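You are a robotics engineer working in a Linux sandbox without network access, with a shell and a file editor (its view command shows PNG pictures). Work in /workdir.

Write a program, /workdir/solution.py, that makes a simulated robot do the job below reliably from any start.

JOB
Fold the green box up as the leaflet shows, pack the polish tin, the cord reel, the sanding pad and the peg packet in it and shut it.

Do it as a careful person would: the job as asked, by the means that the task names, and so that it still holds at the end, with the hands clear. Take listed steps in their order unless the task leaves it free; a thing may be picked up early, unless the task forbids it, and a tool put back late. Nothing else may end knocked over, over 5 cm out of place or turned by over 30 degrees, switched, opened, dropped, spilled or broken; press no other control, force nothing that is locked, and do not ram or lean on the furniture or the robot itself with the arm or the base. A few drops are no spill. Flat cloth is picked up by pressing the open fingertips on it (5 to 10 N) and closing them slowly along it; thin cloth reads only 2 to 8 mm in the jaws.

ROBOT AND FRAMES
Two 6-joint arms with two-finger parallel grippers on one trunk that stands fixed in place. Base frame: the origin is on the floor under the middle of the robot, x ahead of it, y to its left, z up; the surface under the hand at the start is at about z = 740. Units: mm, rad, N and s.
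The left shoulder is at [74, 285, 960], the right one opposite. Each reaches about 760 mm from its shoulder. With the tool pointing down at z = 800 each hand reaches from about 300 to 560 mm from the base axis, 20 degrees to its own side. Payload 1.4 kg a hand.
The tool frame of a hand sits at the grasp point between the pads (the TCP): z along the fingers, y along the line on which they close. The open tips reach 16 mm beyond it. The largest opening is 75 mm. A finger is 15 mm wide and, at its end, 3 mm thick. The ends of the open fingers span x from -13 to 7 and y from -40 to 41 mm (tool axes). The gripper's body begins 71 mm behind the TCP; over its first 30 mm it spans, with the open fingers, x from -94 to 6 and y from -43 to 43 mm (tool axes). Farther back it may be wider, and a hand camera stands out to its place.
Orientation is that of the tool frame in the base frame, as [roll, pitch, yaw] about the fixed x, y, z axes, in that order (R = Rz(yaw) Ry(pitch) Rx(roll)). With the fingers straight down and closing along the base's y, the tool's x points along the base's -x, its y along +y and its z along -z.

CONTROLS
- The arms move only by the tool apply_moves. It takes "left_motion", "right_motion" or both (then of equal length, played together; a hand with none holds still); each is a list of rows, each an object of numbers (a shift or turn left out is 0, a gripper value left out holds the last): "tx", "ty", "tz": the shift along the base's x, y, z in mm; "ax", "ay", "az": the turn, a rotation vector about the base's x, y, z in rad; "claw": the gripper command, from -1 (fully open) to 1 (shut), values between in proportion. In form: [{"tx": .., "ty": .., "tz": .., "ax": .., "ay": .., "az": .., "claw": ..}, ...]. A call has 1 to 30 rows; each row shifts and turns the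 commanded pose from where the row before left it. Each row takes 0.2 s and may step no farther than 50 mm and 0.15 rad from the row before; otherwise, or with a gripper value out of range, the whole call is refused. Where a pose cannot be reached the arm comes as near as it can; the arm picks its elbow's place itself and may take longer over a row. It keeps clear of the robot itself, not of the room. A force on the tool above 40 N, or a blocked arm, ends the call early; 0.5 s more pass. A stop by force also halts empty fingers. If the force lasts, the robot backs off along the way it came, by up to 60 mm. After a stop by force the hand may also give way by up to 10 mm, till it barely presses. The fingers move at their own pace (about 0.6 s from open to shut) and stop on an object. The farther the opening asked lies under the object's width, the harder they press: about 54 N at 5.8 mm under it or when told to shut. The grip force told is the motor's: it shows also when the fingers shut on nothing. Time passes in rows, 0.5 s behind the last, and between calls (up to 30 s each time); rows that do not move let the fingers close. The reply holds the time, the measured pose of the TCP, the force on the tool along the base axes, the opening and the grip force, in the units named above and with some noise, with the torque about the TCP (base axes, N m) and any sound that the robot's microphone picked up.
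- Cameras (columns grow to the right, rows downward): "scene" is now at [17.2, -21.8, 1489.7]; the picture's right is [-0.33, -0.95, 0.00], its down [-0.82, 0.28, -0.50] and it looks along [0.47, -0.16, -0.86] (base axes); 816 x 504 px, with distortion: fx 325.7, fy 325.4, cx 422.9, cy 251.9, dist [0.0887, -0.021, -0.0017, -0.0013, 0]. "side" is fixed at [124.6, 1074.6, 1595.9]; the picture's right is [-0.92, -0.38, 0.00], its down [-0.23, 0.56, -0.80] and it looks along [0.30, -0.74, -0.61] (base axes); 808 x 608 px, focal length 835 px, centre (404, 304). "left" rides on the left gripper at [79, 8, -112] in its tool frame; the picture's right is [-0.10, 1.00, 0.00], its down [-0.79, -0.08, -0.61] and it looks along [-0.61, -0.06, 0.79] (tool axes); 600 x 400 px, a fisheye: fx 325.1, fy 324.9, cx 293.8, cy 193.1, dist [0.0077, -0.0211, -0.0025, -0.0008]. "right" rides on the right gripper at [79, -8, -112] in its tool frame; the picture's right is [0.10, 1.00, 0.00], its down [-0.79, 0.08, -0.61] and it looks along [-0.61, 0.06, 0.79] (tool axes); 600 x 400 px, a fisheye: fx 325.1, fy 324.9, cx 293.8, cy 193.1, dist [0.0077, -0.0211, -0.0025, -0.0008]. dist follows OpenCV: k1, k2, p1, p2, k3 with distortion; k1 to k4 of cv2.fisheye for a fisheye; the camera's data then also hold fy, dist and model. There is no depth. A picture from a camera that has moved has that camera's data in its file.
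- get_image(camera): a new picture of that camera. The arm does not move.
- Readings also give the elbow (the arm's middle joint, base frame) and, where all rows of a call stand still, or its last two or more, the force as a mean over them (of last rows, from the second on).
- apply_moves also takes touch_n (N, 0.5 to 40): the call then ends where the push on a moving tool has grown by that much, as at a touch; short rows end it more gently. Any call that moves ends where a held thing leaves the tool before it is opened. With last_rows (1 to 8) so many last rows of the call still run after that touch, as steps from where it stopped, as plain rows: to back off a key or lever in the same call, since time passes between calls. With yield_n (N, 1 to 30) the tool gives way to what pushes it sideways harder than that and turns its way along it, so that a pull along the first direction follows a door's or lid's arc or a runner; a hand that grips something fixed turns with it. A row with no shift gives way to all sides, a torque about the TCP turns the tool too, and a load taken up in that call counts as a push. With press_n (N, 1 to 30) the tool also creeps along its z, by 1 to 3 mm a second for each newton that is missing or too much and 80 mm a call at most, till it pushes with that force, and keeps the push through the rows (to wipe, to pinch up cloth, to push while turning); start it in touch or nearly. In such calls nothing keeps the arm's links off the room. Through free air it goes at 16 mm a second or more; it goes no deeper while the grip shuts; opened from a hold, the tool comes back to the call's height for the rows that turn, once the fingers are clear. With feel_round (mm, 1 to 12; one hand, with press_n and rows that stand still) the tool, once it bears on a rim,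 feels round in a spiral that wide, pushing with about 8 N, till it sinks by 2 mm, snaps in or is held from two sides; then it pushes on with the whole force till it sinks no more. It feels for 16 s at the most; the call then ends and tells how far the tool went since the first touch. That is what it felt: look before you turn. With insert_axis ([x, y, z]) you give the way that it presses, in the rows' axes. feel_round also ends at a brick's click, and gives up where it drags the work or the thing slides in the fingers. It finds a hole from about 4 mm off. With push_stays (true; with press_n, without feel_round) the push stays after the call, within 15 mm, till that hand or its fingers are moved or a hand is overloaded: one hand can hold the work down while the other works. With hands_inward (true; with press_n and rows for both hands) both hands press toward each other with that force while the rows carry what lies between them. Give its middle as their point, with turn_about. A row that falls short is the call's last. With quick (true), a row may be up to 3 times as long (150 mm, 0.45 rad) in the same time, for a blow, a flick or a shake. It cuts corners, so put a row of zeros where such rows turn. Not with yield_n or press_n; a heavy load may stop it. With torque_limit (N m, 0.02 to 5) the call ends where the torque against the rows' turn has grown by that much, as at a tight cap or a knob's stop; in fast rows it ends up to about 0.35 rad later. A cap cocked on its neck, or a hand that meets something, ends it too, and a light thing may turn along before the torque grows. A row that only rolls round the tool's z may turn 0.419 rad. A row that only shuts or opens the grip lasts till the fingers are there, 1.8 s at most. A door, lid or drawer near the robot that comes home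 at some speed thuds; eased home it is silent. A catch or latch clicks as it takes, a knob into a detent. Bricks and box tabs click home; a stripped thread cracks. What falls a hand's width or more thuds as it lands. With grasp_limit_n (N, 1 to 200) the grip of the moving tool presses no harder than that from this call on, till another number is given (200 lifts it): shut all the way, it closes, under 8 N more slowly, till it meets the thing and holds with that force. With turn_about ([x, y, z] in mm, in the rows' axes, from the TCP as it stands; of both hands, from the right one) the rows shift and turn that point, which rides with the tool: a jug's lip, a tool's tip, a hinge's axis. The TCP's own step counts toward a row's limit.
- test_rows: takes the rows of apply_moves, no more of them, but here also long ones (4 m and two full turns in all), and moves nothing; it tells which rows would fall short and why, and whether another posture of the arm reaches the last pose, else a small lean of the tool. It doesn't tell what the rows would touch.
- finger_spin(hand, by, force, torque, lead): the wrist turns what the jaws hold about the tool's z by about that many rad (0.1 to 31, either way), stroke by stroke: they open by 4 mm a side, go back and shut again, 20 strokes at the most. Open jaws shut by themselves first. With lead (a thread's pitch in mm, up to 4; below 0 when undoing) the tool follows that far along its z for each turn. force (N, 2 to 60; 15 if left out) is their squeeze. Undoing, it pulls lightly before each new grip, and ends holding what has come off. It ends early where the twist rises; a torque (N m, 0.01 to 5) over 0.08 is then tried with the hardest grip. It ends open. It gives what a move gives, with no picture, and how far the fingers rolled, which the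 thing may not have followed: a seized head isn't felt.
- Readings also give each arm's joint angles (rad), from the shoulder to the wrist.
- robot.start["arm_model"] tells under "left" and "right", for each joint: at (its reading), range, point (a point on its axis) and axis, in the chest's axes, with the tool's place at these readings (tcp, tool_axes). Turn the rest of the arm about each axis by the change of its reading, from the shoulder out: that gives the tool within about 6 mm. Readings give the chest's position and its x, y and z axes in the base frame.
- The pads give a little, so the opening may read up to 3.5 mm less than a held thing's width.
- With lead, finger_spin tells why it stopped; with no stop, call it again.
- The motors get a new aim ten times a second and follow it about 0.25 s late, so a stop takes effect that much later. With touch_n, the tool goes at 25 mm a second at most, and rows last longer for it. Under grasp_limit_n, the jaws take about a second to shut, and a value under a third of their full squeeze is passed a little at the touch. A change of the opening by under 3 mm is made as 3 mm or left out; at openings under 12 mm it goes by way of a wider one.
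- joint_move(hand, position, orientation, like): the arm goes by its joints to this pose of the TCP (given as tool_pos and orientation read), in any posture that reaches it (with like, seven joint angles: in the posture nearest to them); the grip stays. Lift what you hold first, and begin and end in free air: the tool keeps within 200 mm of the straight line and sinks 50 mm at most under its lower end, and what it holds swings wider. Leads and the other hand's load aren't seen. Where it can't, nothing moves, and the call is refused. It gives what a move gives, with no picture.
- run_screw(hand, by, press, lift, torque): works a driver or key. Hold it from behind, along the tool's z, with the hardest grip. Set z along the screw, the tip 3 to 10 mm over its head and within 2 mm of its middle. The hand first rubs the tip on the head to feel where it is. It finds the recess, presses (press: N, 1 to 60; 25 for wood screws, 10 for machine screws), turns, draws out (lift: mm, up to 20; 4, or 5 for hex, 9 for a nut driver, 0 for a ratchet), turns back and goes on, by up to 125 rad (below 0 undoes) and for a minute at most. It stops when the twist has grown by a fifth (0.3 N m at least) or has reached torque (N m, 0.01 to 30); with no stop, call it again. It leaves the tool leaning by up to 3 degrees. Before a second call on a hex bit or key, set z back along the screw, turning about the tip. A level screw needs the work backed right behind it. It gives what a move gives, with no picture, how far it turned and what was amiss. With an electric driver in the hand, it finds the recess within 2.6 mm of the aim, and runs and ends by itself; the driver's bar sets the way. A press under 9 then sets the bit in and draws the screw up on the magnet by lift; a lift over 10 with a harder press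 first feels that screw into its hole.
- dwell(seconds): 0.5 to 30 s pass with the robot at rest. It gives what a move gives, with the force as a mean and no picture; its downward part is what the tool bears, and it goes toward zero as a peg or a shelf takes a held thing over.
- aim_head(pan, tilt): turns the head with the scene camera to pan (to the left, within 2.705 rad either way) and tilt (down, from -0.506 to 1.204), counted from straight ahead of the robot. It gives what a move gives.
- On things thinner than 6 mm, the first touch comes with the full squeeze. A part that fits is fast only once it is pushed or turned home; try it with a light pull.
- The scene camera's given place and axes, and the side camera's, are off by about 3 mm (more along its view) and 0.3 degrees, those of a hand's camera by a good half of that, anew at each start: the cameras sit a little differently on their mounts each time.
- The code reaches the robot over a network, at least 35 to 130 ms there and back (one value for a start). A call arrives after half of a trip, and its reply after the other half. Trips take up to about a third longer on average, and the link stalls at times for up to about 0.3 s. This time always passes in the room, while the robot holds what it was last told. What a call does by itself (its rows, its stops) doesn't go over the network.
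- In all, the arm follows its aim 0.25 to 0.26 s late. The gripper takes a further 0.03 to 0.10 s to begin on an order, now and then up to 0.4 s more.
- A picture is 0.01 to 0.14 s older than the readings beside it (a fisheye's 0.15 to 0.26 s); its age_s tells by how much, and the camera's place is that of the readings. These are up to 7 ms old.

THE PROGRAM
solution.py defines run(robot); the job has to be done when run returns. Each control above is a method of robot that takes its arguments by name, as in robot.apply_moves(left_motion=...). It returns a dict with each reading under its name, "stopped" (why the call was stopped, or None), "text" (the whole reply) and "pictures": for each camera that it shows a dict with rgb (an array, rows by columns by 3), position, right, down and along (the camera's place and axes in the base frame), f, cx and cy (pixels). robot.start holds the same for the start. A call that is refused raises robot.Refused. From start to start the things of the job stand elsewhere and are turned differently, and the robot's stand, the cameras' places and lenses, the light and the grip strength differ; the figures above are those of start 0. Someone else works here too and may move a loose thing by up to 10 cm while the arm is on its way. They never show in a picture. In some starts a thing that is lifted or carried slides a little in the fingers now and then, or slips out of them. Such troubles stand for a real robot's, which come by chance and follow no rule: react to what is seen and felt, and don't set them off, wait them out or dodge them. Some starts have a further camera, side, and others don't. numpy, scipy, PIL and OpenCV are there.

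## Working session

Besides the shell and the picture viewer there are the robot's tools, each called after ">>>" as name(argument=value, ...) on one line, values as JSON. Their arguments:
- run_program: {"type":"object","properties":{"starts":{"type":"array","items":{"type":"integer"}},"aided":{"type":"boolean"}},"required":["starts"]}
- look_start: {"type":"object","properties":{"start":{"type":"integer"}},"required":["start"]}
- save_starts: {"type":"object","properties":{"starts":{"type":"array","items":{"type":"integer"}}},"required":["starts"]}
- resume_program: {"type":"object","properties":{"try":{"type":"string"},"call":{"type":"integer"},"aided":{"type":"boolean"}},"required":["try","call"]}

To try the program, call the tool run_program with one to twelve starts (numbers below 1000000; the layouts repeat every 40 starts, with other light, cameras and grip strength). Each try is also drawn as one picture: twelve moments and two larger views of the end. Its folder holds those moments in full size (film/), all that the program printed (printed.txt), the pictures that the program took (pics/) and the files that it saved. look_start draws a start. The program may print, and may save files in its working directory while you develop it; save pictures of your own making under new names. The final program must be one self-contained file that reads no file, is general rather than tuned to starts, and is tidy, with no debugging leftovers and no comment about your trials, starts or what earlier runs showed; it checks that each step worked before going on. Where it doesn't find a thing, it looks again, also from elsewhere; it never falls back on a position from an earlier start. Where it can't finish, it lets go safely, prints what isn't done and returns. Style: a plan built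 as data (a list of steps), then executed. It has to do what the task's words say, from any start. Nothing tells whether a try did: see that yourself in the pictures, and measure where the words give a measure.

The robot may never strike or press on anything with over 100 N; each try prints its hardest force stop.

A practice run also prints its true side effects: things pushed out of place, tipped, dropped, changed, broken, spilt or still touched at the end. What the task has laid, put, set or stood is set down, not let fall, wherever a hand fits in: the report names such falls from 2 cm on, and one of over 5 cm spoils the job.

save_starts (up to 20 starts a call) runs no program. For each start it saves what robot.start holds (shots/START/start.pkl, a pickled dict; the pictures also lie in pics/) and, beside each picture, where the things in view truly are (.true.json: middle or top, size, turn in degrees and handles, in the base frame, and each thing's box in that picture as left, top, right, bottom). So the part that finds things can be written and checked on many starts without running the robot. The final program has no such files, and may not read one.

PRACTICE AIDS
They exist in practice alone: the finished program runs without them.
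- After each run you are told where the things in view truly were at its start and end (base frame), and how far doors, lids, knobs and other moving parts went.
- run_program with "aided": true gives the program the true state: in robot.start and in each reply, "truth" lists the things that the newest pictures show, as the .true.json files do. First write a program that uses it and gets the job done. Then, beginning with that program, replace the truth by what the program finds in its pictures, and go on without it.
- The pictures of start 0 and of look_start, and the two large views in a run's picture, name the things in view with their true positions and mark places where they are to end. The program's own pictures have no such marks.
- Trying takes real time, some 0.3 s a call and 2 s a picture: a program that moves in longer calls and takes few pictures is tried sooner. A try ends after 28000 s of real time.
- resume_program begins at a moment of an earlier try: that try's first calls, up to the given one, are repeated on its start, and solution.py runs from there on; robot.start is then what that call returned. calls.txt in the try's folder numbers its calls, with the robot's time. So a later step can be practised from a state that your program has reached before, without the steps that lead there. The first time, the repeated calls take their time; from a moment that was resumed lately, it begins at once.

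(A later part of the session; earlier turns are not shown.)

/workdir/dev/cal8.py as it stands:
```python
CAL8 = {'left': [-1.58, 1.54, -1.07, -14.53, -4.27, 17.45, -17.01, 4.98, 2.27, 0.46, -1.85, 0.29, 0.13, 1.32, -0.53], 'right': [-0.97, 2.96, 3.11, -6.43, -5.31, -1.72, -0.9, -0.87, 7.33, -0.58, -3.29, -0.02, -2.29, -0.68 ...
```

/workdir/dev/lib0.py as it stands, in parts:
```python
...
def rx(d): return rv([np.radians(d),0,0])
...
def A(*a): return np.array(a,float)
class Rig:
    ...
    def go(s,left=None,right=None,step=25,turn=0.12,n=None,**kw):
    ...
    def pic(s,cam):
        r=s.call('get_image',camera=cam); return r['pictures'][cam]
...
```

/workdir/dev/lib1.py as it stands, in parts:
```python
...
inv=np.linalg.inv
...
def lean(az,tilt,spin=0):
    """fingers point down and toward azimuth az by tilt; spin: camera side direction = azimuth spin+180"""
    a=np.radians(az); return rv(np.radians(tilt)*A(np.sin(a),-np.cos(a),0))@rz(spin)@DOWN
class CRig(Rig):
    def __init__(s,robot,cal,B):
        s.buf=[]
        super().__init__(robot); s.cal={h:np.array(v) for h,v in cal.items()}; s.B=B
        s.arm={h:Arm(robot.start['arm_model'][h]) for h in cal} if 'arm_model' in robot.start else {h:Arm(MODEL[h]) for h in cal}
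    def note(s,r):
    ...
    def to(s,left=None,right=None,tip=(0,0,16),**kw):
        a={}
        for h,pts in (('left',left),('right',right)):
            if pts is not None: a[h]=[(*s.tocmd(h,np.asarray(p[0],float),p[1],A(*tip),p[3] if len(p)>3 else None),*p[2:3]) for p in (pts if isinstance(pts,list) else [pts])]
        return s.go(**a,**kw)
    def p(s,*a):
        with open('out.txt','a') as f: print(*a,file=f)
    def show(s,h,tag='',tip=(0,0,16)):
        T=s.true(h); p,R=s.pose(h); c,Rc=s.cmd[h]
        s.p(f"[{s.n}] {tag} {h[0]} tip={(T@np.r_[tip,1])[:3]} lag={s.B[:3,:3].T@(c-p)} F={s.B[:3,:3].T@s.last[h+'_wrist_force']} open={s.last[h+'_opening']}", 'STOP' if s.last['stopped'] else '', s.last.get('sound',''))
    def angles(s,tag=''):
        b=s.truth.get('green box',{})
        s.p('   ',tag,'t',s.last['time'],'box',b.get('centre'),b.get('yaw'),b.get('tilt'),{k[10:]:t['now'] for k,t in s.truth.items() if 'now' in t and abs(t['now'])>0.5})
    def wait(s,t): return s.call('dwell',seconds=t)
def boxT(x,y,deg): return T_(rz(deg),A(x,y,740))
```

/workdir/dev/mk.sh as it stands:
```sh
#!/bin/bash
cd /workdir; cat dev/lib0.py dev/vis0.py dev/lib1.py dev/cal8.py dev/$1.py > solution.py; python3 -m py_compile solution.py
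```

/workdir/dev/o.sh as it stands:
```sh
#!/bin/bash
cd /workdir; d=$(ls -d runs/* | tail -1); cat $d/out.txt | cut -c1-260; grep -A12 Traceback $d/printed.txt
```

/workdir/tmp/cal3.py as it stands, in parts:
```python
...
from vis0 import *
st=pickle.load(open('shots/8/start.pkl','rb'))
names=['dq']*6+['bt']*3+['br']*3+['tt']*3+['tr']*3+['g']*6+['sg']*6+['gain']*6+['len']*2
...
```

View /workdir/tmp/a.png

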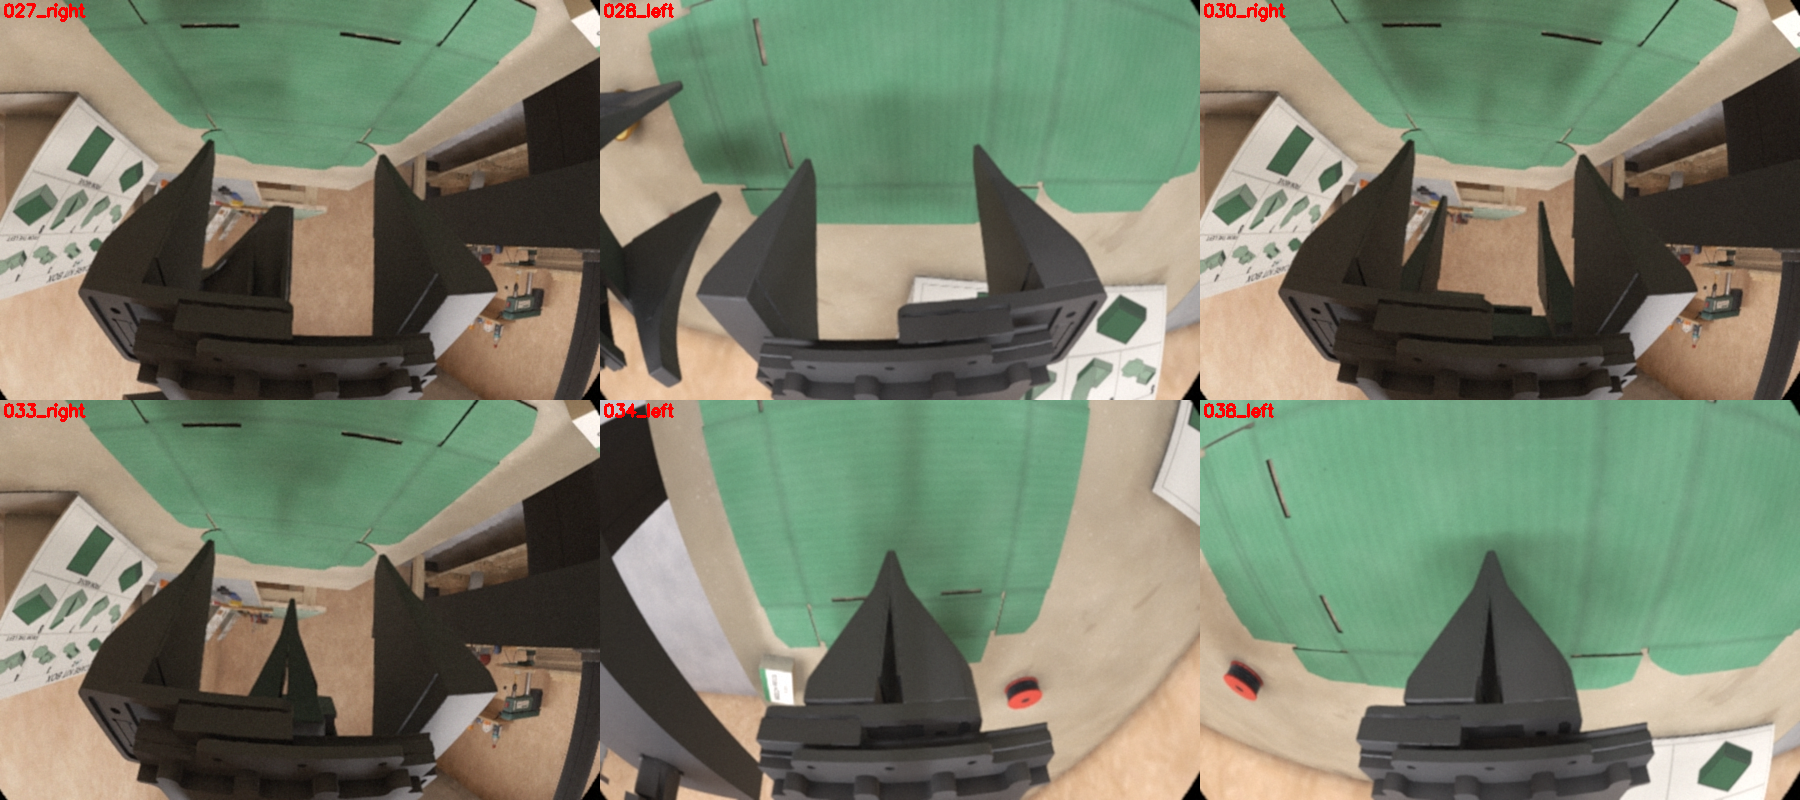

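View /workdir/tmp/m.png

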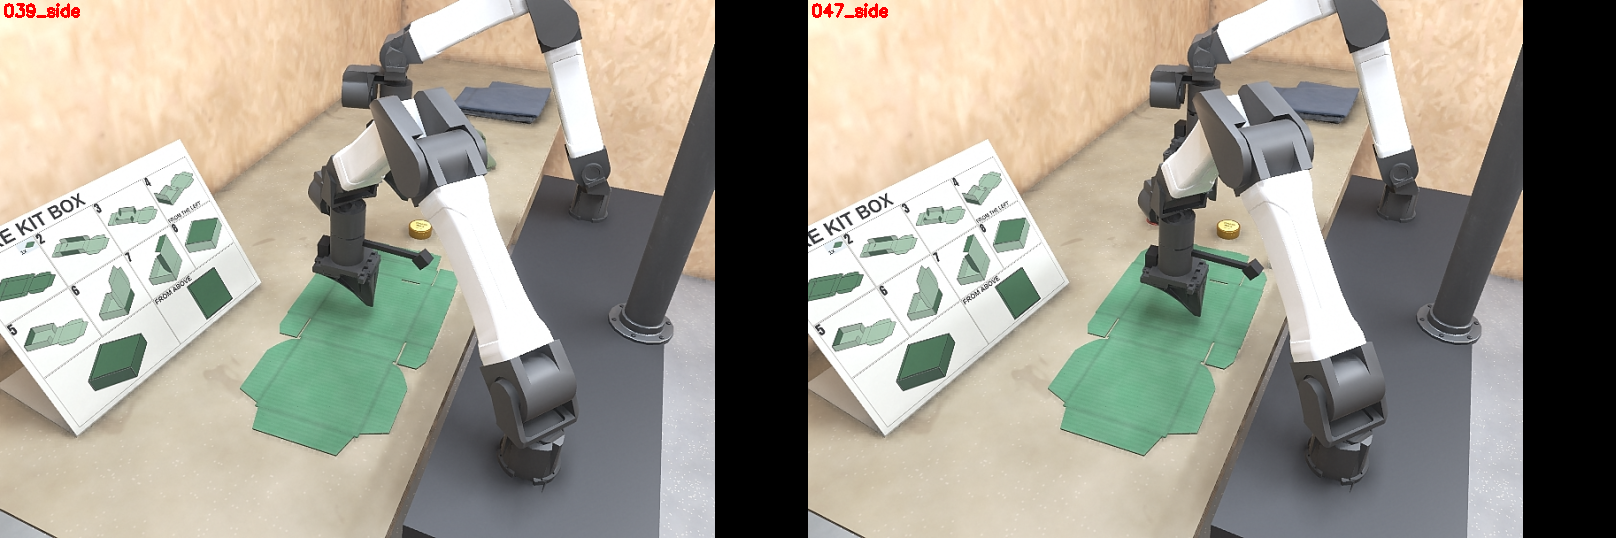

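```bash
cd /workdir; cat > dev/e6.py <<'E'
def run(robot):
    g=CRig(robot,CAL8,boxT(384,-27,2.8))
    g.go(left=(A(250,400,950),None),step=45)
    h='right'
    def ang(): return g.truth['green box left side']['now']
    def look(tag=''): g.pic('right'); g.angles(tag)
    op=68.; spin=90
    def pose(u,z,roll,op,F=None,claw=None,v=0):
        R=lean(180,roll,spin)      # roll>0: fingers point outward (-u), body inward
        sg=1 if R[0,1]>0 else -1
        tip=A(-3,sg*op/2,16)
        return (A(u,v,z)-R@tip,R,claw,F)
    T0=(0,0,0)
    g.to(right=pose(-76,40,-2.5,op,claw=1-op/37.5),tip=T0,step=40); g.show(h)
    g.to(right=pose(-76,3,-2.5,op),tip=T0,step=10); g.show(h); look()
    g.to(right=pose(-76,3,-2.5,op,(0,0,-12)),tip=T0,step=10); g.show(h); look()
    g.to(right=pose(-76,3,-2.5,58,(0,0,-12),1),tip=T0,n=8,grasp_limit_n=6); g.show(h); look()
    for roll in (3,8,14,20):
        o=g.last['right_opening']
        g.to(right=pose(-76,3,roll,o,(0,0,-12),1),tip=T0,n=4,grasp_limit_n=6); g.show(h,roll); look()
    g.wait(2); g.show(h); look()
    g.pic('side')
    o=g.last['right_opening']
    g.to(right=pose(-76,3,20,o,(0,0,-12),1),tip=T0,n=4,grasp_limit_n=12); g.show(h,roll); look()
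    g.wait(2); g.show(h); look(); g.pic('side')
    o=g.last['right_opening']
    g.to(right=pose(-76,3,10,70,(0,0,-6),1-70/37.5),tip=T0,n=4); g.show(h); look()
    g.to(right=pose(-76,80,0,70),tip=T0,step=15); look()
    g.wait(10); look()
E
dev/mk.sh e6
```

```text
(no output)
```

>>> run_program(starts=[8], aided=true)

```text
start 8: the program ran to its end; ended at 43 s after 30 calls; force stops 0; side effects: none; picture: runs/016_start8/film.png
truly, at the start (base frame, mm): green box middle [384.0, -27.0, 741.0], turned 3.0 degrees; polish tin middle [382.0, -286.0, 750.0], turned 178.0 degrees; green box inside top [384.0, -25.0, 743.0], turned 3.0 degrees; cord reel middle [547.0, -278.0, 751.0], turned 79.0 degrees; sanding pad middle [291.0, -368.0, 750.0], turned -25.0 degrees; peg packet middle [245.0, -227.0, 750.0], turned 78.0 degrees; green box left side middle [274.0, -32.0, 741.0], turned to 0.0 degrees (shut 90.0, open 0.0); green box left back ear middle [269.0, 78.0, 741.0], turned to 0.0 degrees (shut 90.0, open 0.0); green box left front ear middle [280.0, -145.0, 741.0], turned to -0.0 degrees (shut 90.0, open 0.0); green box back wall middle [379.0, 84.0, 741.0], turned to -0.0 degrees (shut 90.0, open 0.0); green box front wall middle [390.0, -138.0, 741.0], turned to -0.0 degrees (shut 90.0, open 0.0); green box wall top middle [391.0, -165.0, 741.0], turned to -0.0 degrees (shut 90.0, open 0.0); green box left lid wing middle [273.0, 187.0, 741.0], turned to 0.0 degrees (shut 90.0, open 0.0); green box inner wall middle [393.0, -192.0, 741.0], turned to 0.0 degrees (shut 90.0, open 0.0); green box right side middle [495.0, -21.0, 741.0], turned to 0.0 degrees (shut 90.0, open 0.0); green box lid middle [374.0, 189.0, 741.0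], turned to 0.0 degrees (shut 90.0, open 0.0)
truly, at the end (base frame, mm): green box middle [379.0, -30.0, 741.0], turned 2.0 degrees; polish tin middle [382.0, -286.0, 750.0], turned 178.0 degrees; green box inside top [379.0, -28.0, 743.0], turned 2.0 degrees; cord reel middle [547.0, -278.0, 751.0], turned 79.0 degrees; sanding pad middle [291.0, -368.0, 750.0], turned -25.0 degrees; peg packet middle [245.0, -227.0, 750.0], turned 78.0 degrees; green box left side middle [269.0, -34.0, 742.0], turned to 0.1 degrees (shut 90.0, open 0.0); green box left front ear middle [273.0, -146.0, 742.0], turned to 0.0 degrees (shut 90.0, open 0.0); green box left back ear middle [265.0, 76.0, 742.0], turned to 0.1 degrees (shut 90.0, open 0.0); green box front wall middle [383.0, -141.0, 742.0], turned to 0.1 degrees (shut 90.0, open 0.0); green box back wall middle [375.0, 81.0, 741.0], turned to -0.0 degrees (shut 90.0, open 0.0); green box wall top middle [384.0, -168.0, 742.0], turned to -0.0 degrees (shut 90.0, open 0.0); green box inner wall middle [385.0, -195.0, 742.0], turned to -0.0 degrees (shut 90.0, open 0.0); green box right side middle [490.0, -26.0, 742.0], turned to 0.0 degrees (shut 90.0, open 0.0); green box left lid wing middle [271.0, 186.0, 742.0], turned to 0.0 degrees (shut 90.0, open 0.0); green box right front ear middle [494.0, -138.0, 742.0], turned to 0.0 degrees (shut 90.0, open 0.0)
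truly, parts that move: green box left side turns from 90 (shut) to 0 (open) degrees: 0 at the start, 0 to 12.2 on the way, 0.1 at the end; green box left back ear turns from 90 (shut) to 0 (open) degrees: 0 at the start, 0 to 0.1 on the way, 0.1 at the end; green box left front ear turns from 90 (shut) to 0 (open) degrees: -0 at the start, -0 to -0 on the way, 0 at the end; green box back wall turns from 90 (shut) to 0 (open) degrees: -0 at the start, -0 to 0.1 on the way, -0 at the end; green box front wall turns from 90 (shut) to 0 (open) degrees: -0 at the start, -0 to 0.1 on the way, 0.1 at the end; green box wall top turns from 90 (shut) to 0 (open) degrees: -0 at the start, -0 to -0 on the way, -0 at the end; green box left lid wing turns from 90 (shut) to 0 (open) degrees: 0 at the start, 0 to 0 on the way, 0 at the end; green box inner wall turns from 90 (shut) to 0 (open) degrees: 0 at the start, 0 to 0 on the way, -0 at the end
```

```bash
cd /workdir; dev/o.sh
```

```text
[2]  r tip=[-109.4   -3.    38.8] lag=[-0.5  0.1 -0.2] F=[-2.6 -3.6  1.9] open=68.1  
[3]  r tip=[-109.6   -2.5    2.9] lag=[-0.3 -0.3 -1.3] F=[-0.6  0.8  0.9] open=68.1  
     t 7.2 box [384.0, -27.0, 741.0] 3.0 0 {}
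[5]  r tip=[-111.8   -2.3   -0.3] lag=[-11.  -11.4 -19.8] F=[0.9 2.4 9.8] open=67.8  
     t 8.4 box [384.0, -27.0, 741.0] 3.0 0 {}
[7]  r tip=[-110.2   -3.5   -0.3] lag=[ -7.9 -10.4 -20.1] F=[-0.5  1.4 10.1] open=52.8  
     t 16.0 box [382.0, -27.0, 741.0] 3.0 0 {'left side': 0.6}
[9] 3 r tip=[-109.6   -3.6    2.4] lag=[ -3.3  -8.5 -20.9] F=[-3.5  0.5 11. ] open=52.5  
     t 17.4 box [382.0, -27.0, 741.0] 3.0 0 {'left side': 7.4}
[11] 8 r tip=[-109.4   -3.6    4.9] lag=[ -0.2  -6.6 -21.8] F=[-2.6 -0.3 10.1] open=52.2  
     t 18.8 box [382.0, -27.0, 741.0] 3.0 0 {'left side': 12.2}
[13] 14 r tip=[-104.1   -3.2    5.9] lag=[ -1.   -4.8 -21.7] F=[-0.8 -0.5 10. ] open=37.8  
     t 20.2 box [381.0, -28.0, 741.0] 3.0 0 {}
[15] 20 r tip=[-93.3  -2.3   1.9] lag=[ -0.9  -3.9 -20.4] F=[-2.1 -1.4  8.9] open=0.0  
     t 22.2 box [376.0, -29.0, 741.0] 2.0 0 {}
[17]  r tip=[-92.9  -2.9   1.9] lag=[ -1.3  -3.3 -20.3] F=[-0.7 -0.1  7.2] open=0.0  
     t 24.9 box [376.0, -29.0, 741.0] 2.0 0 {}
[20] 20 r tip=[-91.   -3.2   1.1] lag=[ 12.9  -3.3 -27.4] F=[-2.7  0.4  9.8] open=0.0  
     t 26.4 box [376.0, -29.0, 741.0] 2.0 0 {}
[22]  r tip=[-91.   -3.2   1.1] lag=[ 12.9  -3.3 -27.4] F=[-2.5  1.1 10. ] open=0.0  
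     t 29.0 box [376.0, -29.0, 741.0] 2.0 0 {}
[25]  r tip=[-123.    -4.3    9.7] lag=[  9.   -1.8 -12.3] F=[-0.5  1.5  6.4] open=69.6  
     t 30.5 box [378.0, -30.0, 741.0] 2.0 0 {}
     t 32.3 box [379.0, -30.0, 741.0] 2.0 0 {}
     t 42.9 box [379.0, -30.0, 741.0] 2.0 0 {}
```

```bash
cd /workdir; cat > dev/e6.py <<'E'
def run(robot):
    g=CRig(robot,CAL8,boxT(384,-27,2.8))
    g.go(left=(A(250,400,950),None),step=45)
    h='right'
    def ang(): return g.truth['green box left side']['now']
    def look(tag=''): g.pic('right'); g.angles(tag)
    spin=90
    def pose(u,z,roll,op,F=None,claw=None,v=0):
        R=lean(180,roll,spin)      # roll>0: fingers point outward (-u), body inward
        sg=1 if R[0,1]>0 else -1
        tip=A(-3,sg*op/2,16)
        return (A(u,v,z)-R@tip,R,claw,F)
    T0=(0,0,0); du=0
    for N,D in ((9,15),(13,20),(18,22)):
        g.p('-----',N,D); op=75; u=-66+du
        g.to(right=pose(u,40,-2.5,op,claw=-1),tip=T0,step=40)
        g.to(right=pose(u,3,-2.5,op),tip=T0,step=10); g.show(h); look()
        g.to(right=pose(u,3,-2.5,op,(0,0,-D)),tip=T0,step=10); g.show(h)
        g.to(right=pose(u,3,-2.5,68,(0,0,-D),1),tip=T0,n=2,grasp_limit_n=N); g.show(h); look()
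        for roll in (8,16,26,36):
            o=g.last['right_opening']
            g.to(right=pose(u,3,roll,o,(0,0,-D),1),tip=T0,n=2,grasp_limit_n=N); g.show(h,roll); look()
            if ang()<2: break
        g.pic('side'); big=ang()>20
        g.to(right=pose(u,3,roll,70,(0,0,-2),1-70/37.5),tip=T0,n=4); g.show(h); look()
        g.to(right=pose(u,80,0,70),tip=T0,step=15); look()
        du=(inv(g.B)@np.r_[g.truth['green box']['centre'],1])[0]
        if big: break
    g.wait(10); look()
E
dev/mk.sh e6
```

```text
(no output)
```

>>> run_program(starts=[8], aided=true)

```text
start 8: the program ran to its end; ended at 53 s after 54 calls; force stops 0; side effects: none; picture: runs/017_start8/film.png
truly, at the start (base frame, mm): green box middle [384.0, -27.0, 741.0], turned 3.0 degrees; polish tin middle [382.0, -286.0, 750.0], turned 178.0 degrees; green box inside top [384.0, -25.0, 743.0], turned 3.0 degrees; cord reel middle [547.0, -278.0, 751.0], turned 79.0 degrees; sanding pad middle [291.0, -368.0, 750.0], turned -25.0 degrees; peg packet middle [245.0, -227.0, 750.0], turned 78.0 degrees; green box left side middle [274.0, -32.0, 741.0], turned to 0.0 degrees (shut 90.0, open 0.0); green box left back ear middle [269.0, 78.0, 741.0], turned to 0.0 degrees (shut 90.0, open 0.0); green box left front ear middle [280.0, -145.0, 741.0], turned to -0.0 degrees (shut 90.0, open 0.0); green box back wall middle [379.0, 84.0, 741.0], turned to -0.0 degrees (shut 90.0, open 0.0); green box front wall middle [390.0, -138.0, 741.0], turned to -0.0 degrees (shut 90.0, open 0.0); green box wall top middle [391.0, -165.0, 741.0], turned to -0.0 degrees (shut 90.0, open 0.0); green box left lid wing middle [273.0, 187.0, 741.0], turned to 0.0 degrees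 (shut 90.0, open 0.0); green box inner wall middle [393.0, -192.0, 741.0], turned to 0.0 degrees (shut 90.0, open 0.0); green box right side middle [495.0, -21.0, 741.0], turned to 0.0 degrees (shut 90.0, open 0.0); green box lid middle [374.0, 189.0, 741.0], turned to 0.0 degrees (shut 90.0, open 0.0)
truly, at the end (base frame, mm): green box middle [384.0, -28.0, 742.0], turned 4.0 degrees; polish tin middle [382.0, -286.0, 750.0], turned 178.0 degrees; green box inside top [383.0, -26.0, 743.0], turned 4.0 degrees; cord reel middle [547.0, -278.0, 751.0], turned 79.0 degrees; sanding pad middle [291.0, -368.0, 750.0], turned -25.0 degrees; peg packet middle [245.0, -227.0, 750.0], turned 78.0 degrees; green box left side middle [275.0, -34.0, 751.0], turned to 21.9 degrees (shut 90.0, open 0.0); green box left front ear middle [282.0, -147.0, 750.0], turned to 0.0 degrees (shut 90.0, open 0.0); green box left back ear middle [268.0, 76.0, 750.0], turned to 0.1 degrees (shut 90.0, open 0.0); green box front wall middle [390.0, -138.0, 742.0], turned to 0.0 degrees (shut 90.0, open 0.0); green box back wall middle [377.0, 83.0, 742.0], turned to -0.0 degrees (shut 90.0, open 0.0); green box wall top middle [392.0, -166.0, 742.0], turned to -0.0 degrees (shut 90.0, open 0.0); green box inner wall middle [394.0, -192.0, 742.0], turned to -0.0 degrees (shut 90.0, open 0.0); green box right side middle [494.0, -21.0, 742.0], turned to 0.1 degrees (shut 90.0, open 0.0); green box left lid wing middle [270.0, 185.0, 742.0], turned to 0.1 degrees (shut 90.0, open 0.0); green box right front ear middle [501.0, -133.0, 742.0], turned to 0.0 degrees (shut 90.0, open 0.0)
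truly, parts that move: green box left side turns from 90 (shut) to 0 (open) degrees: 0 at the start, 0 to 52.4 on the way, 21.9 at the end; green box left back ear turns from 90 (shut) to 0 (open) degrees: 0 at the start, 0 to 0.1 on the way, 0.1 at the end; green box left front ear turns from 90 (shut) to 0 (open) degrees: -0 at the start, -0 to -0 on the way, 0 at the end; green box back wall turns from 90 (shut) to 0 (open) degrees: -0 at the start, -0 to 0.1 on the way, -0 at the end; green box front wall turns from 90 (shut) to 0 (open) degrees: -0 at the start, -0 to -0 on the way, 0 at the end; green box wall top turns from 90 (shut) to 0 (open) degrees: -0 at the start, -0 to -0 on the way, -0 at the end; green box left lid wing turns from 90 (shut) to 0 (open) degrees: 0 at the start, 0 to 0.1 on the way, 0.1 at the end; green box inner wall turns from 90 (shut) to 0 (open) degrees: 0 at the start, 0 to 0 on the way, -0 at the end
```

```bash
cd /workdir; dev/o.sh
```

```text
----- 9 15
[3]  r tip=[-103.9   -2.6    2.8] lag=[ 0.4 -0.3 -1.4] F=[-0.6  0.7  1. ] open=75.0  
     t 7.2 box [384.0, -27.0, 741.0] 3.0 0 {}
[5]  r tip=[-106.4   -3.3   -0.6] lag=[-13.7 -13.5 -25.5] F=[ 0.6  1.  15.5] open=74.7  
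[6]  r tip=[-104.4   -4.8   -0.9] lag=[-12.5 -12.3 -25.6] F=[-3.3 -1.1 14.5] open=66.3  
     t 9.6 box [382.0, -27.0, 741.0] 3.0 0 {}
[8] 8 r tip=[-99.9  -4.6   4.1] lag=[ -8.4  -7.7 -26.2] F=[-2.4 -0.7 13. ] open=51.6  
     t 11.1 box [382.0, -27.0, 741.0] 3.0 0 {}
[11]  r tip=[-104.3   -5.     7.7] lag=[ 2.3  0.8 -3.8] F=[-0.9 -0.6  0.4] open=69.3  
     t 12.6 box [383.0, -28.0, 741.0] 3.0 0 {}
     t 14.5 box [383.0, -28.0, 741.0] 3.0 0 {}
----- 13 20
[16]  r tip=[-104.6   -2.7    4. ] lag=[ 0.1 -0.1 -2.6] F=[-0.3 -1.2  1.1] open=75.0  
     t 16.8 box [383.0, -28.0, 741.0] 3.0 0 {}
[18]  r tip=[-108.    -4.6   -1.1] lag=[-19.  -17.3 -33.7] F=[ 0.1  1.7 19.3] open=74.7  
[19]  r tip=[-106.3   -5.8   -1.1] lag=[-17.5 -16.3 -34. ] F=[-2.2 -0.4 19.9] open=67.2  
     t 19.4 box [380.0, -28.0, 741.0] 3.0 0 {}
[21] 8 r tip=[-105.8   -5.5    4.2] lag=[ -7.3 -10.4 -35.8] F=[-2.8  0.4 16.8] open=65.1  
     t 21.0 box [380.0, -28.0, 741.0] 3.0 0 {'left side': 13.1}
[23] 16 r tip=[-103.8   -5.2    8.9] lag=[  0.5  -5.8 -40.2] F=[-4.3 -0.1 19. ] open=63.9  
     t 22.0 box [380.0, -28.0, 741.0] 3.0 0 {'left side': 25.3}
[25] 26 r tip=[-92.4  -5.2   9.5] lag=[  1.4  -0.6 -43.3] F=[ 0.1  0.2 17. ] open=39.0  
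     t 23.9 box [379.0, -28.0, 741.0] 2.0 0 {'left side': 9.2}
[27] 36 r tip=[-81.6  -4.5   5.1] lag=[  9.8   1.7 -52.9] F=[-0.5  0.5 16.2] open=13.2  
     t 25.3 box [377.0, -28.0, 741.0] 2.0 0 {'left side': 9.2}
[30]  r tip=[-104.2   -5.4   26.6] lag=[ 9.6  2.7 -8.8] F=[ 5.4  4.1 -0.7] open=70.2  
     t 26.9 box [377.0, -28.0, 741.0] 2.0 0 {'left side': 9.2}
     t 28.7 box [378.0, -28.0, 741.0] 3.0 0 {'left side': 9.2}
----- 18 22
[35]  r tip=[-109.2   -3.2    3.4] lag=[-0.4  0.3 -2.1] F=[-0.8 -0.6  1. ] open=75.0  
     t 31.1 box [378.0, -28.0, 741.0] 3.0 0 {'left side': 9.2}
[37]  r tip=[-113.5   -4.8   -1.1] lag=[-20.2 -18.9 -36.2] F=[ 3.1  2.  21.2] open=74.7  
[38]  r tip=[-111.8   -6.5   -1.2] lag=[-18.8 -17.6 -36.6] F=[-3.2 -0.4 21.1] open=64.2  
     t 34.3 box [375.0, -29.0, 741.0] 2.0 0 {'left side': 9.2}
[40] 8 r tip=[-111.8   -6.1    4.6] lag=[ -6.3 -11.1 -39.7] F=[-5.1 -0.2 19.4] open=60.0  
     t 35.6 box [375.0, -29.0, 741.0] 2.0 0 {'left side': 23.5}
[42] 16 r tip=[-112.2   -6.2    8.6] lag=[  5.4  -5.8 -44.4] F=[-3.9  0.3 19.8] open=54.6  
     t 36.7 box [375.0, -29.0, 741.0] 2.0 0 {'left side': 34.1}
[44] 26 r tip=[-113.5   -6.7   12.1] lag=[ 20.6   0.1 -52.4] F=[ 0.7  3.9 18.6] open=44.1  
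     t 38.0 box [377.0, -28.0, 741.0] 3.0 0 {'left side': 41.2}
[46] 36 r tip=[-109.9   -6.1   14.6] lag=[ 31.7   3.5 -65.7] F=[-6.8 -0.6 18.6] open=43.8  
     t 39.1 box [377.0, -28.0, 741.0] 3.0 0 {'left side': 52.4}
[49]  r tip=[-112.7   -7.5   26.4] lag=[13.   4.5 -8.5] F=[-2.7 -0.8  2. ] open=69.6  
     t 40.6 box [383.0, -28.0, 741.0] 3.0 0 {'left side': 21.9}
     t 42.4 box [384.0, -28.0, 742.0] 4.0 0 {'left side': 21.9}
     t 53.0 box [384.0, -28.0, 742.0] 4.0 0 {'left side': 21.9}
```

```bash
cd /workdir; python3 - <<'E'
import pickle
s=pickle.load(open('shots/8/start.pkl','rb'))
import json
m=s['arm_model']
def c(o):
    import numpy as np
    if isinstance(o,dict): return {k:c(v) for k,v in o.items()}
    return np.array(o).tolist()
print(c(m))
if 'MODEL' not in open('dev/cal8.py').read(): open('dev/cal8.py','a').write('\nMODEL='+repr(c(m))+'\n')
E
cat > dev/e7.py <<'E'
def run(robot):
    g=CRig(robot,CAL8,boxT(384,-28,3.6))
    h='right'
    def ang(): return g.truth['green box left side']['now']
    def look(tag=''): g.pic('right'); g.angles(tag)
    spin=90
    def pose(u,z,roll,op,F=None,claw=None,v=0,pitch=0):
        R=rx(pitch)@lean(180,roll,spin)      # roll>0: fingers point outward (-u), body inward
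        sg=1 if R[0,1]>0 else -1
        tip=A(-3,sg*op/2,16)
        return (A(u,v,z)-R@tip,R,claw,F)
    T0=(0,0,0); u=-76; D=20; N=18; op=70
    g.to(right=pose(u,40,-2.5,op),tip=T0,step=40)
    g.to(right=pose(u,3,-2.5,op),tip=T0,step=10); g.show(h); look()
    g.to(right=pose(u,3,-2.5,op,(0,0,-D)),tip=T0,step=10); g.show(h)
    g.to(right=pose(u,3,-2.5,54,(0,0,-D),1),tip=T0,n=5,grasp_limit_n=N); g.show(h); look()
    for pitch in (12,-12,12,-12,0):
        o=g.last['right_opening']
        g.to(right=pose(u,3,-2.5,o,(0,0,-D),1,pitch=pitch),tip=T0,n=4,grasp_limit_n=N); g.show(h,pitch); look()
    g.pic('side')
E
dev/mk.sh e7; tail -3 runs/017_start8/calls.txt
```

```text
{'left': {'at': [0.86778, 0.49148, 0.0, 1.31772, 1.34321, 1.57411, 0.86516], 'range': [[-2.58309, 3.01942], [-1.53589, 2.05949], [0.0, 0.0], [0.03491, 3.05433], [-1.53589, 1.53589], [0.03491, 3.10669], [-2.05949, 2.05949]], 'point': [[60.0, 300.0, -40.9], [72.9, 284.7, 0.0], [72.9, 284.7, 0.0], [153.5, 189.7, 232.7], [316.5, -2.8, 233.2], [341.6, -32.3, 158.7], [315.9, -1.8, 123.9]], 'axis': [[0.0, 0.0, -1.0], [0.7629, 0.6465, 0.0], [0.0, 0.0, 0.0], [0.7629, 0.6465, 0.0], [0.7629, 0.6465, 0.0], [0.6465, -0.7629, -0.0109], [0.0045, -0.0105, 0.9999]], 'slides': [False, False, False, False, False, False, False], 'tcp': [271.3, -0.3, -6.9], 'tool_axes': [[-1.0, 0.0026, 0.0045], [0.0026, 0.9999, 0.0104], [-0.0045, 0.0105, -0.9999]]}, 'right': {'at': [-0.11746, -0.03002, 0.0, 1.84377, 1.33046, 1.56608, -0.12287], 'range': [[-2.58309, 3.01942], [-1.53589, 2.05949], [0.0, 0.0], [0.03491, 3.05433], [-1.53589, 1.53589], [0.03491, 3.10669], [-2.05949, 2.05949]], 'point': [[60.0, -300.0, -40.9], [79.9, -302.3, 0.0], [79.9, -302.3, 0.0], [72.0, -301.4, 263.9], [322.5, -331.0, 263.2], [361.5, -335.6, 189.1], [322.2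, -330.8, 153.9]], 'axis': [[0.0, 0.0, 1.0], [0.1172, 0.9931, 0.0], [0.0, 0.0, 0.0], [0.1172, 0.9931, 0.0], [0.1172, 0.9931, 0.0], [-0.9931, 0.1172, 0.0027], [-0.0021, 0.005, -1.0]], 'slides': [False, False, False, False, False, False, False], 'tcp': [277.9, -330.4, 23.0], 'tool_axes': [[-1.0, -0.0053, 0.0021], [-0.0053, 1.0, 0.005], [-0.0021, 0.005, -1.0]]}}
52 42.5 s get_image
53 53.0 s dwell
54 53.1 s get_image
```

>>> resume_program(try="017_start8", call=52, aided=true)

```text
start 8: the program ran to its end; ended at 57 s after 17 calls; force stops 0; side effects: kit box is still touched; kit box left side is still touched; picture: runs/018_start8/film.png
truly, at the start (base frame, mm): green box middle [384.0, -27.0, 741.0], turned 3.0 degrees; polish tin middle [382.0, -286.0, 750.0], turned 178.0 degrees; green box inside top [384.0, -25.0, 743.0], turned 3.0 degrees; cord reel middle [547.0, -278.0, 751.0], turned 79.0 degrees; sanding pad middle [291.0, -368.0, 750.0], turned -25.0 degrees; peg packet middle [245.0, -227.0, 750.0], turned 78.0 degrees; green box left side middle [274.0, -32.0, 741.0], turned to 0.0 degrees (shut 90.0, open 0.0); green box left back ear middle [269.0, 78.0, 741.0], turned to 0.0 degrees (shut 90.0, open 0.0); green box left front ear middle [280.0, -145.0, 741.0], turned to -0.0 degrees (shut 90.0, open 0.0); green box back wall middle [379.0, 84.0, 741.0], turned to -0.0 degrees (shut 90.0, open 0.0); green box front wall middle [390.0, -138.0, 741.0], turned to -0.0 degrees (shut 90.0, open 0.0); green box wall top middle [391.0, -165.0, 741.0], turned to -0.0 degrees (shut 90.0, open 0.0); green box left lid wing middle [273.0, 187.0, 741.0], turned to 0.0 degrees (shut 90.0, open 0.0); green box inner wall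 middle [393.0, -192.0, 741.0], turned to 0.0 degrees (shut 90.0, open 0.0); green box right side middle [495.0, -21.0, 741.0], turned to 0.0 degrees (shut 90.0, open 0.0); green box lid middle [374.0, 189.0, 741.0], turned to 0.0 degrees (shut 90.0, open 0.0)
truly, at the end (base frame, mm): green box middle [379.0, -29.0, 741.0], turned 3.0 degrees; polish tin middle [382.0, -286.0, 750.0], turned 178.0 degrees; green box inside top [379.0, -27.0, 743.0], turned 3.0 degrees; cord reel middle [547.0, -278.0, 751.0], turned 79.0 degrees; sanding pad middle [291.0, -368.0, 750.0], turned -25.0 degrees; peg packet middle [245.0, -227.0, 750.0], turned 78.0 degrees; green box left side middle [292.0, -34.0, 766.0], turned to 88.5 degrees (shut 90.0, open 0.0); green box left front ear middle [298.0, -146.0, 765.0], turned to 0.0 degrees (shut 90.0, open 0.0); green box left back ear middle [285.0, 77.0, 765.0], turned to 0.1 degrees (shut 90.0, open 0.0); green box front wall middle [385.0, -139.0, 742.0], turned to 0.0 degrees (shut 90.0, open 0.0); green box back wall middle [372.0, 82.0, 742.0], turned to 0.1 degrees (shut 90.0, open 0.0); green box wall top middle [387.0, -167.0, 742.0], turned to -0.0 degrees (shut 90.0, open 0.0); green box inner wall middle [388.0, -193.0, 742.0], turned to -0.0 degrees (shut 90.0, open 0.0); green box right side middle [489.0, -22.0, 742.0], turned to 0.1 degrees (shut 90.0, open 0.0); green box right front ear middle [495.0, -135.0, 742.0], turned to 0.0 degrees (shut 90.0, open 0.0); green box left lid wing middle [266.0, 185.0, 742.0], turned to 0.1 degrees (shut 90.0, open 0.0)
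truly, parts that move: green box left side turns from 90 (shut) to 0 (open) degrees: 0 at the start, 0 to 88.9 on the way, 88.5 at the end; green box left back ear turns from 90 (shut) to 0 (open) degrees: 0 at the start, 0 to 0.1 on the way, 0.1 at the end; green box left front ear turns from 90 (shut) to 0 (open) degrees: -0 at the start, -0 to -0 on the way, 0 at the end; green box back wall turns from 90 (shut) to 0 (open) degrees: -0 at the start, -0 to 0.1 on the way, 0.1 at the end; green box front wall turns from 90 (shut) to 0 (open) degrees: -0 at the start, -0 to -0 on the way, 0 at the end; green box wall top turns from 90 (shut) to 0 (open) degrees: -0 at the start, -0 to -0 on the way, -0 at the end; green box left lid wing turns from 90 (shut) to 0 (open) degrees: 0 at the start, 0 to 0.1 on the way, 0.1 at the end; green box inner wall turns from 90 (shut) to 0 (open) degrees: 0 at the start, 0 to 0 on the way, -0 at the end
```

```bash
cd /workdir; dev/o.sh
```

```text
[2]  r tip=[-111.9   -3.4    3.2] lag=[ 1.   0.5 -1.7] F=[-3.7 -3.4  2. ] open=69.9  
     t 44.8 box [384.0, -28.0, 742.0] 4.0 0 {'left side': 21.9}
[4]  r tip=[-114.5   -4.5   -1. ] lag=[-18.5 -16.8 -32.3] F=[ 1.9  0.6 19.6] open=69.6  
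[5]  r tip=[-110.7   -5.5   -1. ] lag=[-15.2 -16.3 -33.2] F=[-2.   3.8 18.5] open=52.2  
     t 48.2 box [379.0, -28.0, 741.0] 3.0 0 {'left side': 22.0}
[7] 12 r tip=[-109.    -5.9    0.4] lag=[-24.6 -28.7 -33.6] F=[-4.2 -1.  23.9] open=39.3  
     t 50.9 box [379.0, -29.0, 741.0] 3.0 0 {'left side': 39.8}
[9] -12 r tip=[-102.4   -5.3   -0. ] lag=[ -9.6  -4.  -40. ] F=[-2.1  1.3 18.7] open=25.2  
     t 52.4 box [379.0, -29.0, 741.0] 3.0 0 {'left side': 60.2}
[11] 12 r tip=[-92.5  -5.5   1.1] lag=[-29.  -29.1 -35.7] F=[-1.4  1.7 23.5] open=3.9  
     t 53.9 box [379.0, -29.0, 741.0] 3.0 0 {'left side': 87.6}
[13] -12 r tip=[-92.8  -5.9   0.6] lag=[ -3.9  -3.9 -42.4] F=[-3.   0.8 18.2] open=2.7  
     t 55.3 box [379.0, -29.0, 741.0] 3.0 0 {'left side': 88.9}
[15] 0 r tip=[-92.8  -6.3  -0.2] lag=[-10.6 -16.1 -36.9] F=[-2.3  4.2 21. ] open=2.7  
     t 56.9 box [379.0, -29.0, 741.0] 3.0 0 {'left side': 88.5}
```

```bash
cd /workdir; cat > dev/e7.py <<'E'
def run(robot):
    g=CRig(robot,CAL8,boxT(379,-29,3))
    h='right'
    def ang(): return g.truth['green box left side']['now']
    def look(tag=''): g.pic('right'); g.angles(tag)
    spin=90
    def pose(u,z,roll,op,F=None,claw=None,v=0,pitch=0):
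        R=rx(pitch)@lean(180,roll,spin)      # roll>0: fingers point outward (-u), body inward
        sg=1 if R[0,1]>0 else -1
        tip=A(-3,sg*op/2,16)
        return (A(u,v,z)-R@tip,R,claw,F)
    T0=(0,0,0); u=-84; D=15; N=12; op=70
    g.to(right=pose(u,3,0,75,(0,0,-5),-1),tip=T0,n=3); g.show(h); look('released')
    for roll,d,o in ((20,28,22),(20,28,12),(22,55,35),(22,58,25),(22,58,14)):
        a=np.radians(ang()); du=(inv(g.B)@np.r_[g.truth['green box']['centre'],1])[0]
        u=-86.5+d+du
        if d>30 and ang()<70: break
        g.to(right=pose(u,55,roll,75),tip=T0,step=20)
        g.to(right=[pose(u,3,roll,75),pose(u,3,roll,75,(0,0,-D))],tip=T0,step=15); g.show(h); look()
        for k in np.linspace(75,o,5)[1:]:
            g.to(right=pose(u,3,roll,k,(0,0,-D),1-k/37.5),tip=T0,n=2,grasp_limit_n=20); g.show(h); look()
        g.pic('side')
        g.to(right=pose(u,3,roll,75,(0,0,-5),-1),tip=T0,n=3); look('released')
        g.to(right=pose(u,55,roll,75),tip=T0,step=20); look('clear')
    g.wait(20); look()
E
dev/mk.sh e7; tail -3 runs/018_start8/calls.txt
```

```text
67 56.9 s apply_moves
68 56.9 s get_image
69 57.0 s get_image
```

>>> resume_program(try="018_start8", call=67, aided=true)

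```text
start 8: the program ran to its end; ended at 102 s after 36 calls; force stops 0; side effects: none; picture: runs/019_start8/film.png
truly, at the start (base frame, mm): green box middle [384.0, -27.0, 741.0], turned 3.0 degrees; polish tin middle [382.0, -286.0, 750.0], turned 178.0 degrees; green box inside top [384.0, -25.0, 743.0], turned 3.0 degrees; cord reel middle [547.0, -278.0, 751.0], turned 79.0 degrees; sanding pad middle [291.0, -368.0, 750.0], turned -25.0 degrees; peg packet middle [245.0, -227.0, 750.0], turned 78.0 degrees; green box left side middle [274.0, -32.0, 741.0], turned to 0.0 degrees (shut 90.0, open 0.0); green box left back ear middle [269.0, 78.0, 741.0], turned to 0.0 degrees (shut 90.0, open 0.0); green box left front ear middle [280.0, -145.0, 741.0], turned to -0.0 degrees (shut 90.0, open 0.0); green box back wall middle [379.0, 84.0, 741.0], turned to -0.0 degrees (shut 90.0, open 0.0); green box front wall middle [390.0, -138.0, 741.0], turned to -0.0 degrees (shut 90.0, open 0.0); green box wall top middle [391.0, -165.0, 741.0], turned to -0.0 degrees (shut 90.0, open 0.0); green box left lid wing middle [273.0, 187.0, 741.0], turned to 0.0 degrees (shut 90.0, open 0.0); green box inner wall middle [393.0, -192.0, 741.0], turned to 0.0 degrees (shut 90.0, open 0.0); green box right side middle [495.0, -21.0, 741.0], turned to 0.0 degrees (shut 90.0, open 0.0); green box lid middle [374.0, 189.0, 741.0], turned to 0.0 degrees (shut 90.0, open 0.0)
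truly, at the end (base frame, mm): green box middle [381.0, -32.0, 741.0], turned 4.0 degrees; polish tin middle [382.0, -286.0, 750.0], turned 178.0 degrees; green box inside top [381.0, -30.0, 743.0], turned 4.0 degrees; cord reel middle [547.0, -278.0, 751.0], turned 79.0 degrees; sanding pad middle [291.0, -368.0, 750.0], turned -25.0 degrees; peg packet middle [245.0, -227.0, 750.0], turned 78.0 degrees; green box left side middle [276.0, -38.0, 756.0], turned to 38.1 degrees (shut 90.0, open 0.0); green box left front ear middle [283.0, -150.0, 756.0], turned to 0.0 degrees (shut 90.0, open 0.0); green box left back ear middle [269.0, 72.0, 756.0], turned to 0.1 degrees (shut 90.0, open 0.0); green box front wall middle [388.0, -142.0, 742.0], turned to 0.0 degrees (shut 90.0, open 0.0); green box wall top middle [390.0, -169.0, 742.0], turned to -0.0 degrees (shut 90.0, open 0.0); green box back wall middle [374.0, 79.0, 742.0], turned to 0.0 degrees (shut 90.0, open 0.0); green box inner wall middle [392.0, -196.0, 742.0], turned to -0.0 degrees (shut 90.0, open 0.0); green box right side middle [492.0, -24.0, 742.0], turned to 0.2 degrees (shut 90.0, open 0.0); green box right front ear middle [499.0, -137.0, 742.0], turned to -0.0 degrees (shut 90.0, open 0.0); green box left lid wing middle [267.0, 181.0, 742.0], turned to 0.1 degrees (shut 90.0, open 0.0)
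truly, parts that move: green box left side turns from 90 (shut) to 0 (open) degrees: 0 at the start, 0 to 88.9 on the way, 38.1 at the end; green box left back ear turns from 90 (shut) to 0 (open) degrees: 0 at the start, 0 to 0.1 on the way, 0.1 at the end; green box left front ear turns from 90 (shut) to 0 (open) degrees: -0 at the start, -0 to -0 on the way, 0 at the end; green box back wall turns from 90 (shut) to 0 (open) degrees: -0 at the start, -0 to 0.2 on the way, 0 at the end; green box front wall turns from 90 (shut) to 0 (open) degrees: -0 at the start, -0 to -0 on the way, 0 at the end; green box wall top turns from 90 (shut) to 0 (open) degrees: -0 at the start, -0 to -0 on the way, -0 at the end; green box left lid wing turns from 90 (shut) to 0 (open) degrees: 0 at the start, 0 to 0.1 on the way, 0.1 at the end; green box inner wall turns from 90 (shut) to 0 (open) degrees: 0 at the start, 0 to 0 on the way, -0 at the end
```

```bash
cd /workdir; dev/o.sh
```

```text
[1]  r tip=[-123.6   -6.7   -0.2] lag=[-2.3 -0.4 -5.4] F=[-4.9 -0.3 26.8] open=74.7  
    released t 58.0 box [379.0, -29.0, 741.0] 3.0 0 {'left side': 47.9}
[4]  r tip=[-106.2  -19.1   14.2] lag=[ 11.1  11.8 -32.3] F=[-1.3  0.8 29.4] open=73.8  
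     t 61.6 box [381.0, -31.0, 741.0] 3.0 0 {'left side': 47.8}
[6]  r tip=[-100.5  -19.8   11.6] lag=[ 11.1  12.2 -32.7] F=[ 0.1  2.1 29.6] open=60.6  
     t 62.6 box [380.0, -31.0, 741.0] 3.0 0 {'left side': 47.8}
[8]  r tip=[-100.4  -19.6   11.3] lag=[ 16.4  12.  -35.2] F=[-0.8  0.9 29.4] open=51.3  
     t 63.8 box [380.0, -31.0, 741.0] 3.0 0 {'left side': 48.2}
[10]  r tip=[-107.3  -20.7   10.3] lag=[ 28.4  12.9 -37. ] F=[ 2.4  4.2 28.5] open=43.8  
     t 65.5 box [380.0, -31.0, 742.0] 3.0 0 {'left side': 45.5}
[12]  r tip=[-105.6  -20.    11. ] lag=[ 32.2  12.1 -40.6] F=[-0.7  2.4 28. ] open=43.8  
     t 66.8 box [380.0, -31.0, 741.0] 3.0 0 {'left side': 47.0}
    released t 68.1 box [380.0, -31.0, 742.0] 3.0 0 {'left side': 40.3}
    clear t 69.6 box [381.0, -31.0, 741.0] 4.0 0 {'left side': 40.3}
[20]  r tip=[-105.1  -17.5   14.3] lag=[ 11.7  10.4 -32.7] F=[-0.8  2.  30.2] open=73.5  
     t 72.5 box [381.0, -31.0, 741.0] 4.0 0 {'left side': 40.3}
[22]  r tip=[-99.4 -17.7  11.5] lag=[ 12.9  10.2 -33.4] F=[-0.9  1.4 29.7] open=59.4  
     t 73.7 box [381.0, -31.0, 741.0] 4.0 0 {'left side': 40.3}
[24]  r tip=[-107.4  -18.9   10.3] lag=[ 26.8  11.5 -35.3] F=[ 2.4  5.2 28. ] open=44.7  
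     t 75.8 box [380.0, -31.0, 742.0] 4.0 0 {'left side': 36.9}
[26]  r tip=[-105.8  -17.8   11.1] lag=[ 31.8  10.2 -39.5] F=[ 0.7  5.8 28.4] open=44.7  
     t 77.4 box [380.0, -31.0, 742.0] 4.0 0 {'left side': 38.4}
[28]  r tip=[-105.2  -18.2   11.4] lag=[ 37.7  10.5 -43.3] F=[ 0.7  4.7 28.7] open=44.7  
     t 78.6 box [380.0, -31.0, 742.0] 4.0 0 {'left side': 40.1}
    released t 79.9 box [380.0, -31.0, 742.0] 4.0 0 {'left side': 38.1}
    clear t 81.3 box [381.0, -32.0, 741.0] 4.0 0 {'left side': 38.1}
     t 101.9 box [381.0, -32.0, 741.0] 4.0 0 {'left side': 38.1}
```

```bash
cd /workdir; cat > dev/e7.py <<'E'
def run(robot):
    g=CRig(robot,CAL8,boxT(384,-28,3.6))
    h='right'
    def ang(): return g.truth['green box left side']['now']
    def look(tag=''): g.pic('right'); g.angles(tag)
    spin=90
    def pose(u,z,roll,op,F=None,claw=None,v=0,pitch=0):
        R=rx(pitch)@lean(180,roll,spin)      # roll>0: fingers point outward (-u), body inward
        sg=1 if R[0,1]>0 else -1
        tip=A(-3,sg*op/2,16)
        return (A(u,v,z)-R@tip,R,claw,F)
    T0=(0,0,0); u=-76; D=20; N=18; op=70
    g.to(right=pose(u,40,-2.5,op),tip=T0,step=40)
    g.to(right=pose(u,3,-2.5,op),tip=T0,step=10)
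    g.to(right=pose(u,3,-2.5,op,(0,0,-D)),tip=T0,step=10)
    g.to(right=pose(u,3,-2.5,54,(0,0,-D),1),tip=T0,n=5,grasp_limit_n=N)
    for pitch in (12,-12,12,0):
        o=g.last['right_opening']
        g.to(right=pose(u,3,-2.5,o,(0,0,-D),1,pitch=pitch),tip=T0,n=4,grasp_limit_n=N)
    look(); u=-86
    for o in (20,40,60,75): g.to(right=pose(u,3,0,o,(0,0,-5),1-o/37.5),tip=T0,n=3)
    g.show(h); look('released'); D=15
    for roll,d,o in ((20,28,22),(20,28,12),(22,55,35),(22,58,25),(22,58,14)):
        du=(inv(g.B)@np.r_[g.truth['green box']['centre'],1])[0]
        if d>30 and ang()<70: break
        g.to(right=pose(u,55,0,75),tip=T0,step=20)
        u=-86.5+d+du
        g.to(right=[pose(u,55,0,75),pose(u,3,0,75),pose(u,3,roll,75,(0,0,-D))],tip=T0,step=15); g.show(h); look()
        for k in np.linspace(75,o,5)[1:]:
            g.to(right=pose(u,3,roll,k,(0,0,-D),1-k/37.5),tip=T0,n=2,grasp_limit_n=20); g.show(h); look()
        g.pic('side')
        for k in np.linspace(o,75,4)[1:]: g.to(right=pose(u,3,roll,k,(0,0,-5),1-k/37.5),tip=T0,n=2)
        look('released')
    g.to(right=pose(u,55,0,75),tip=T0,step=20); look('clear')
    g.wait(20); look()
E
dev/mk.sh e7
```

```text
(no output)
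```

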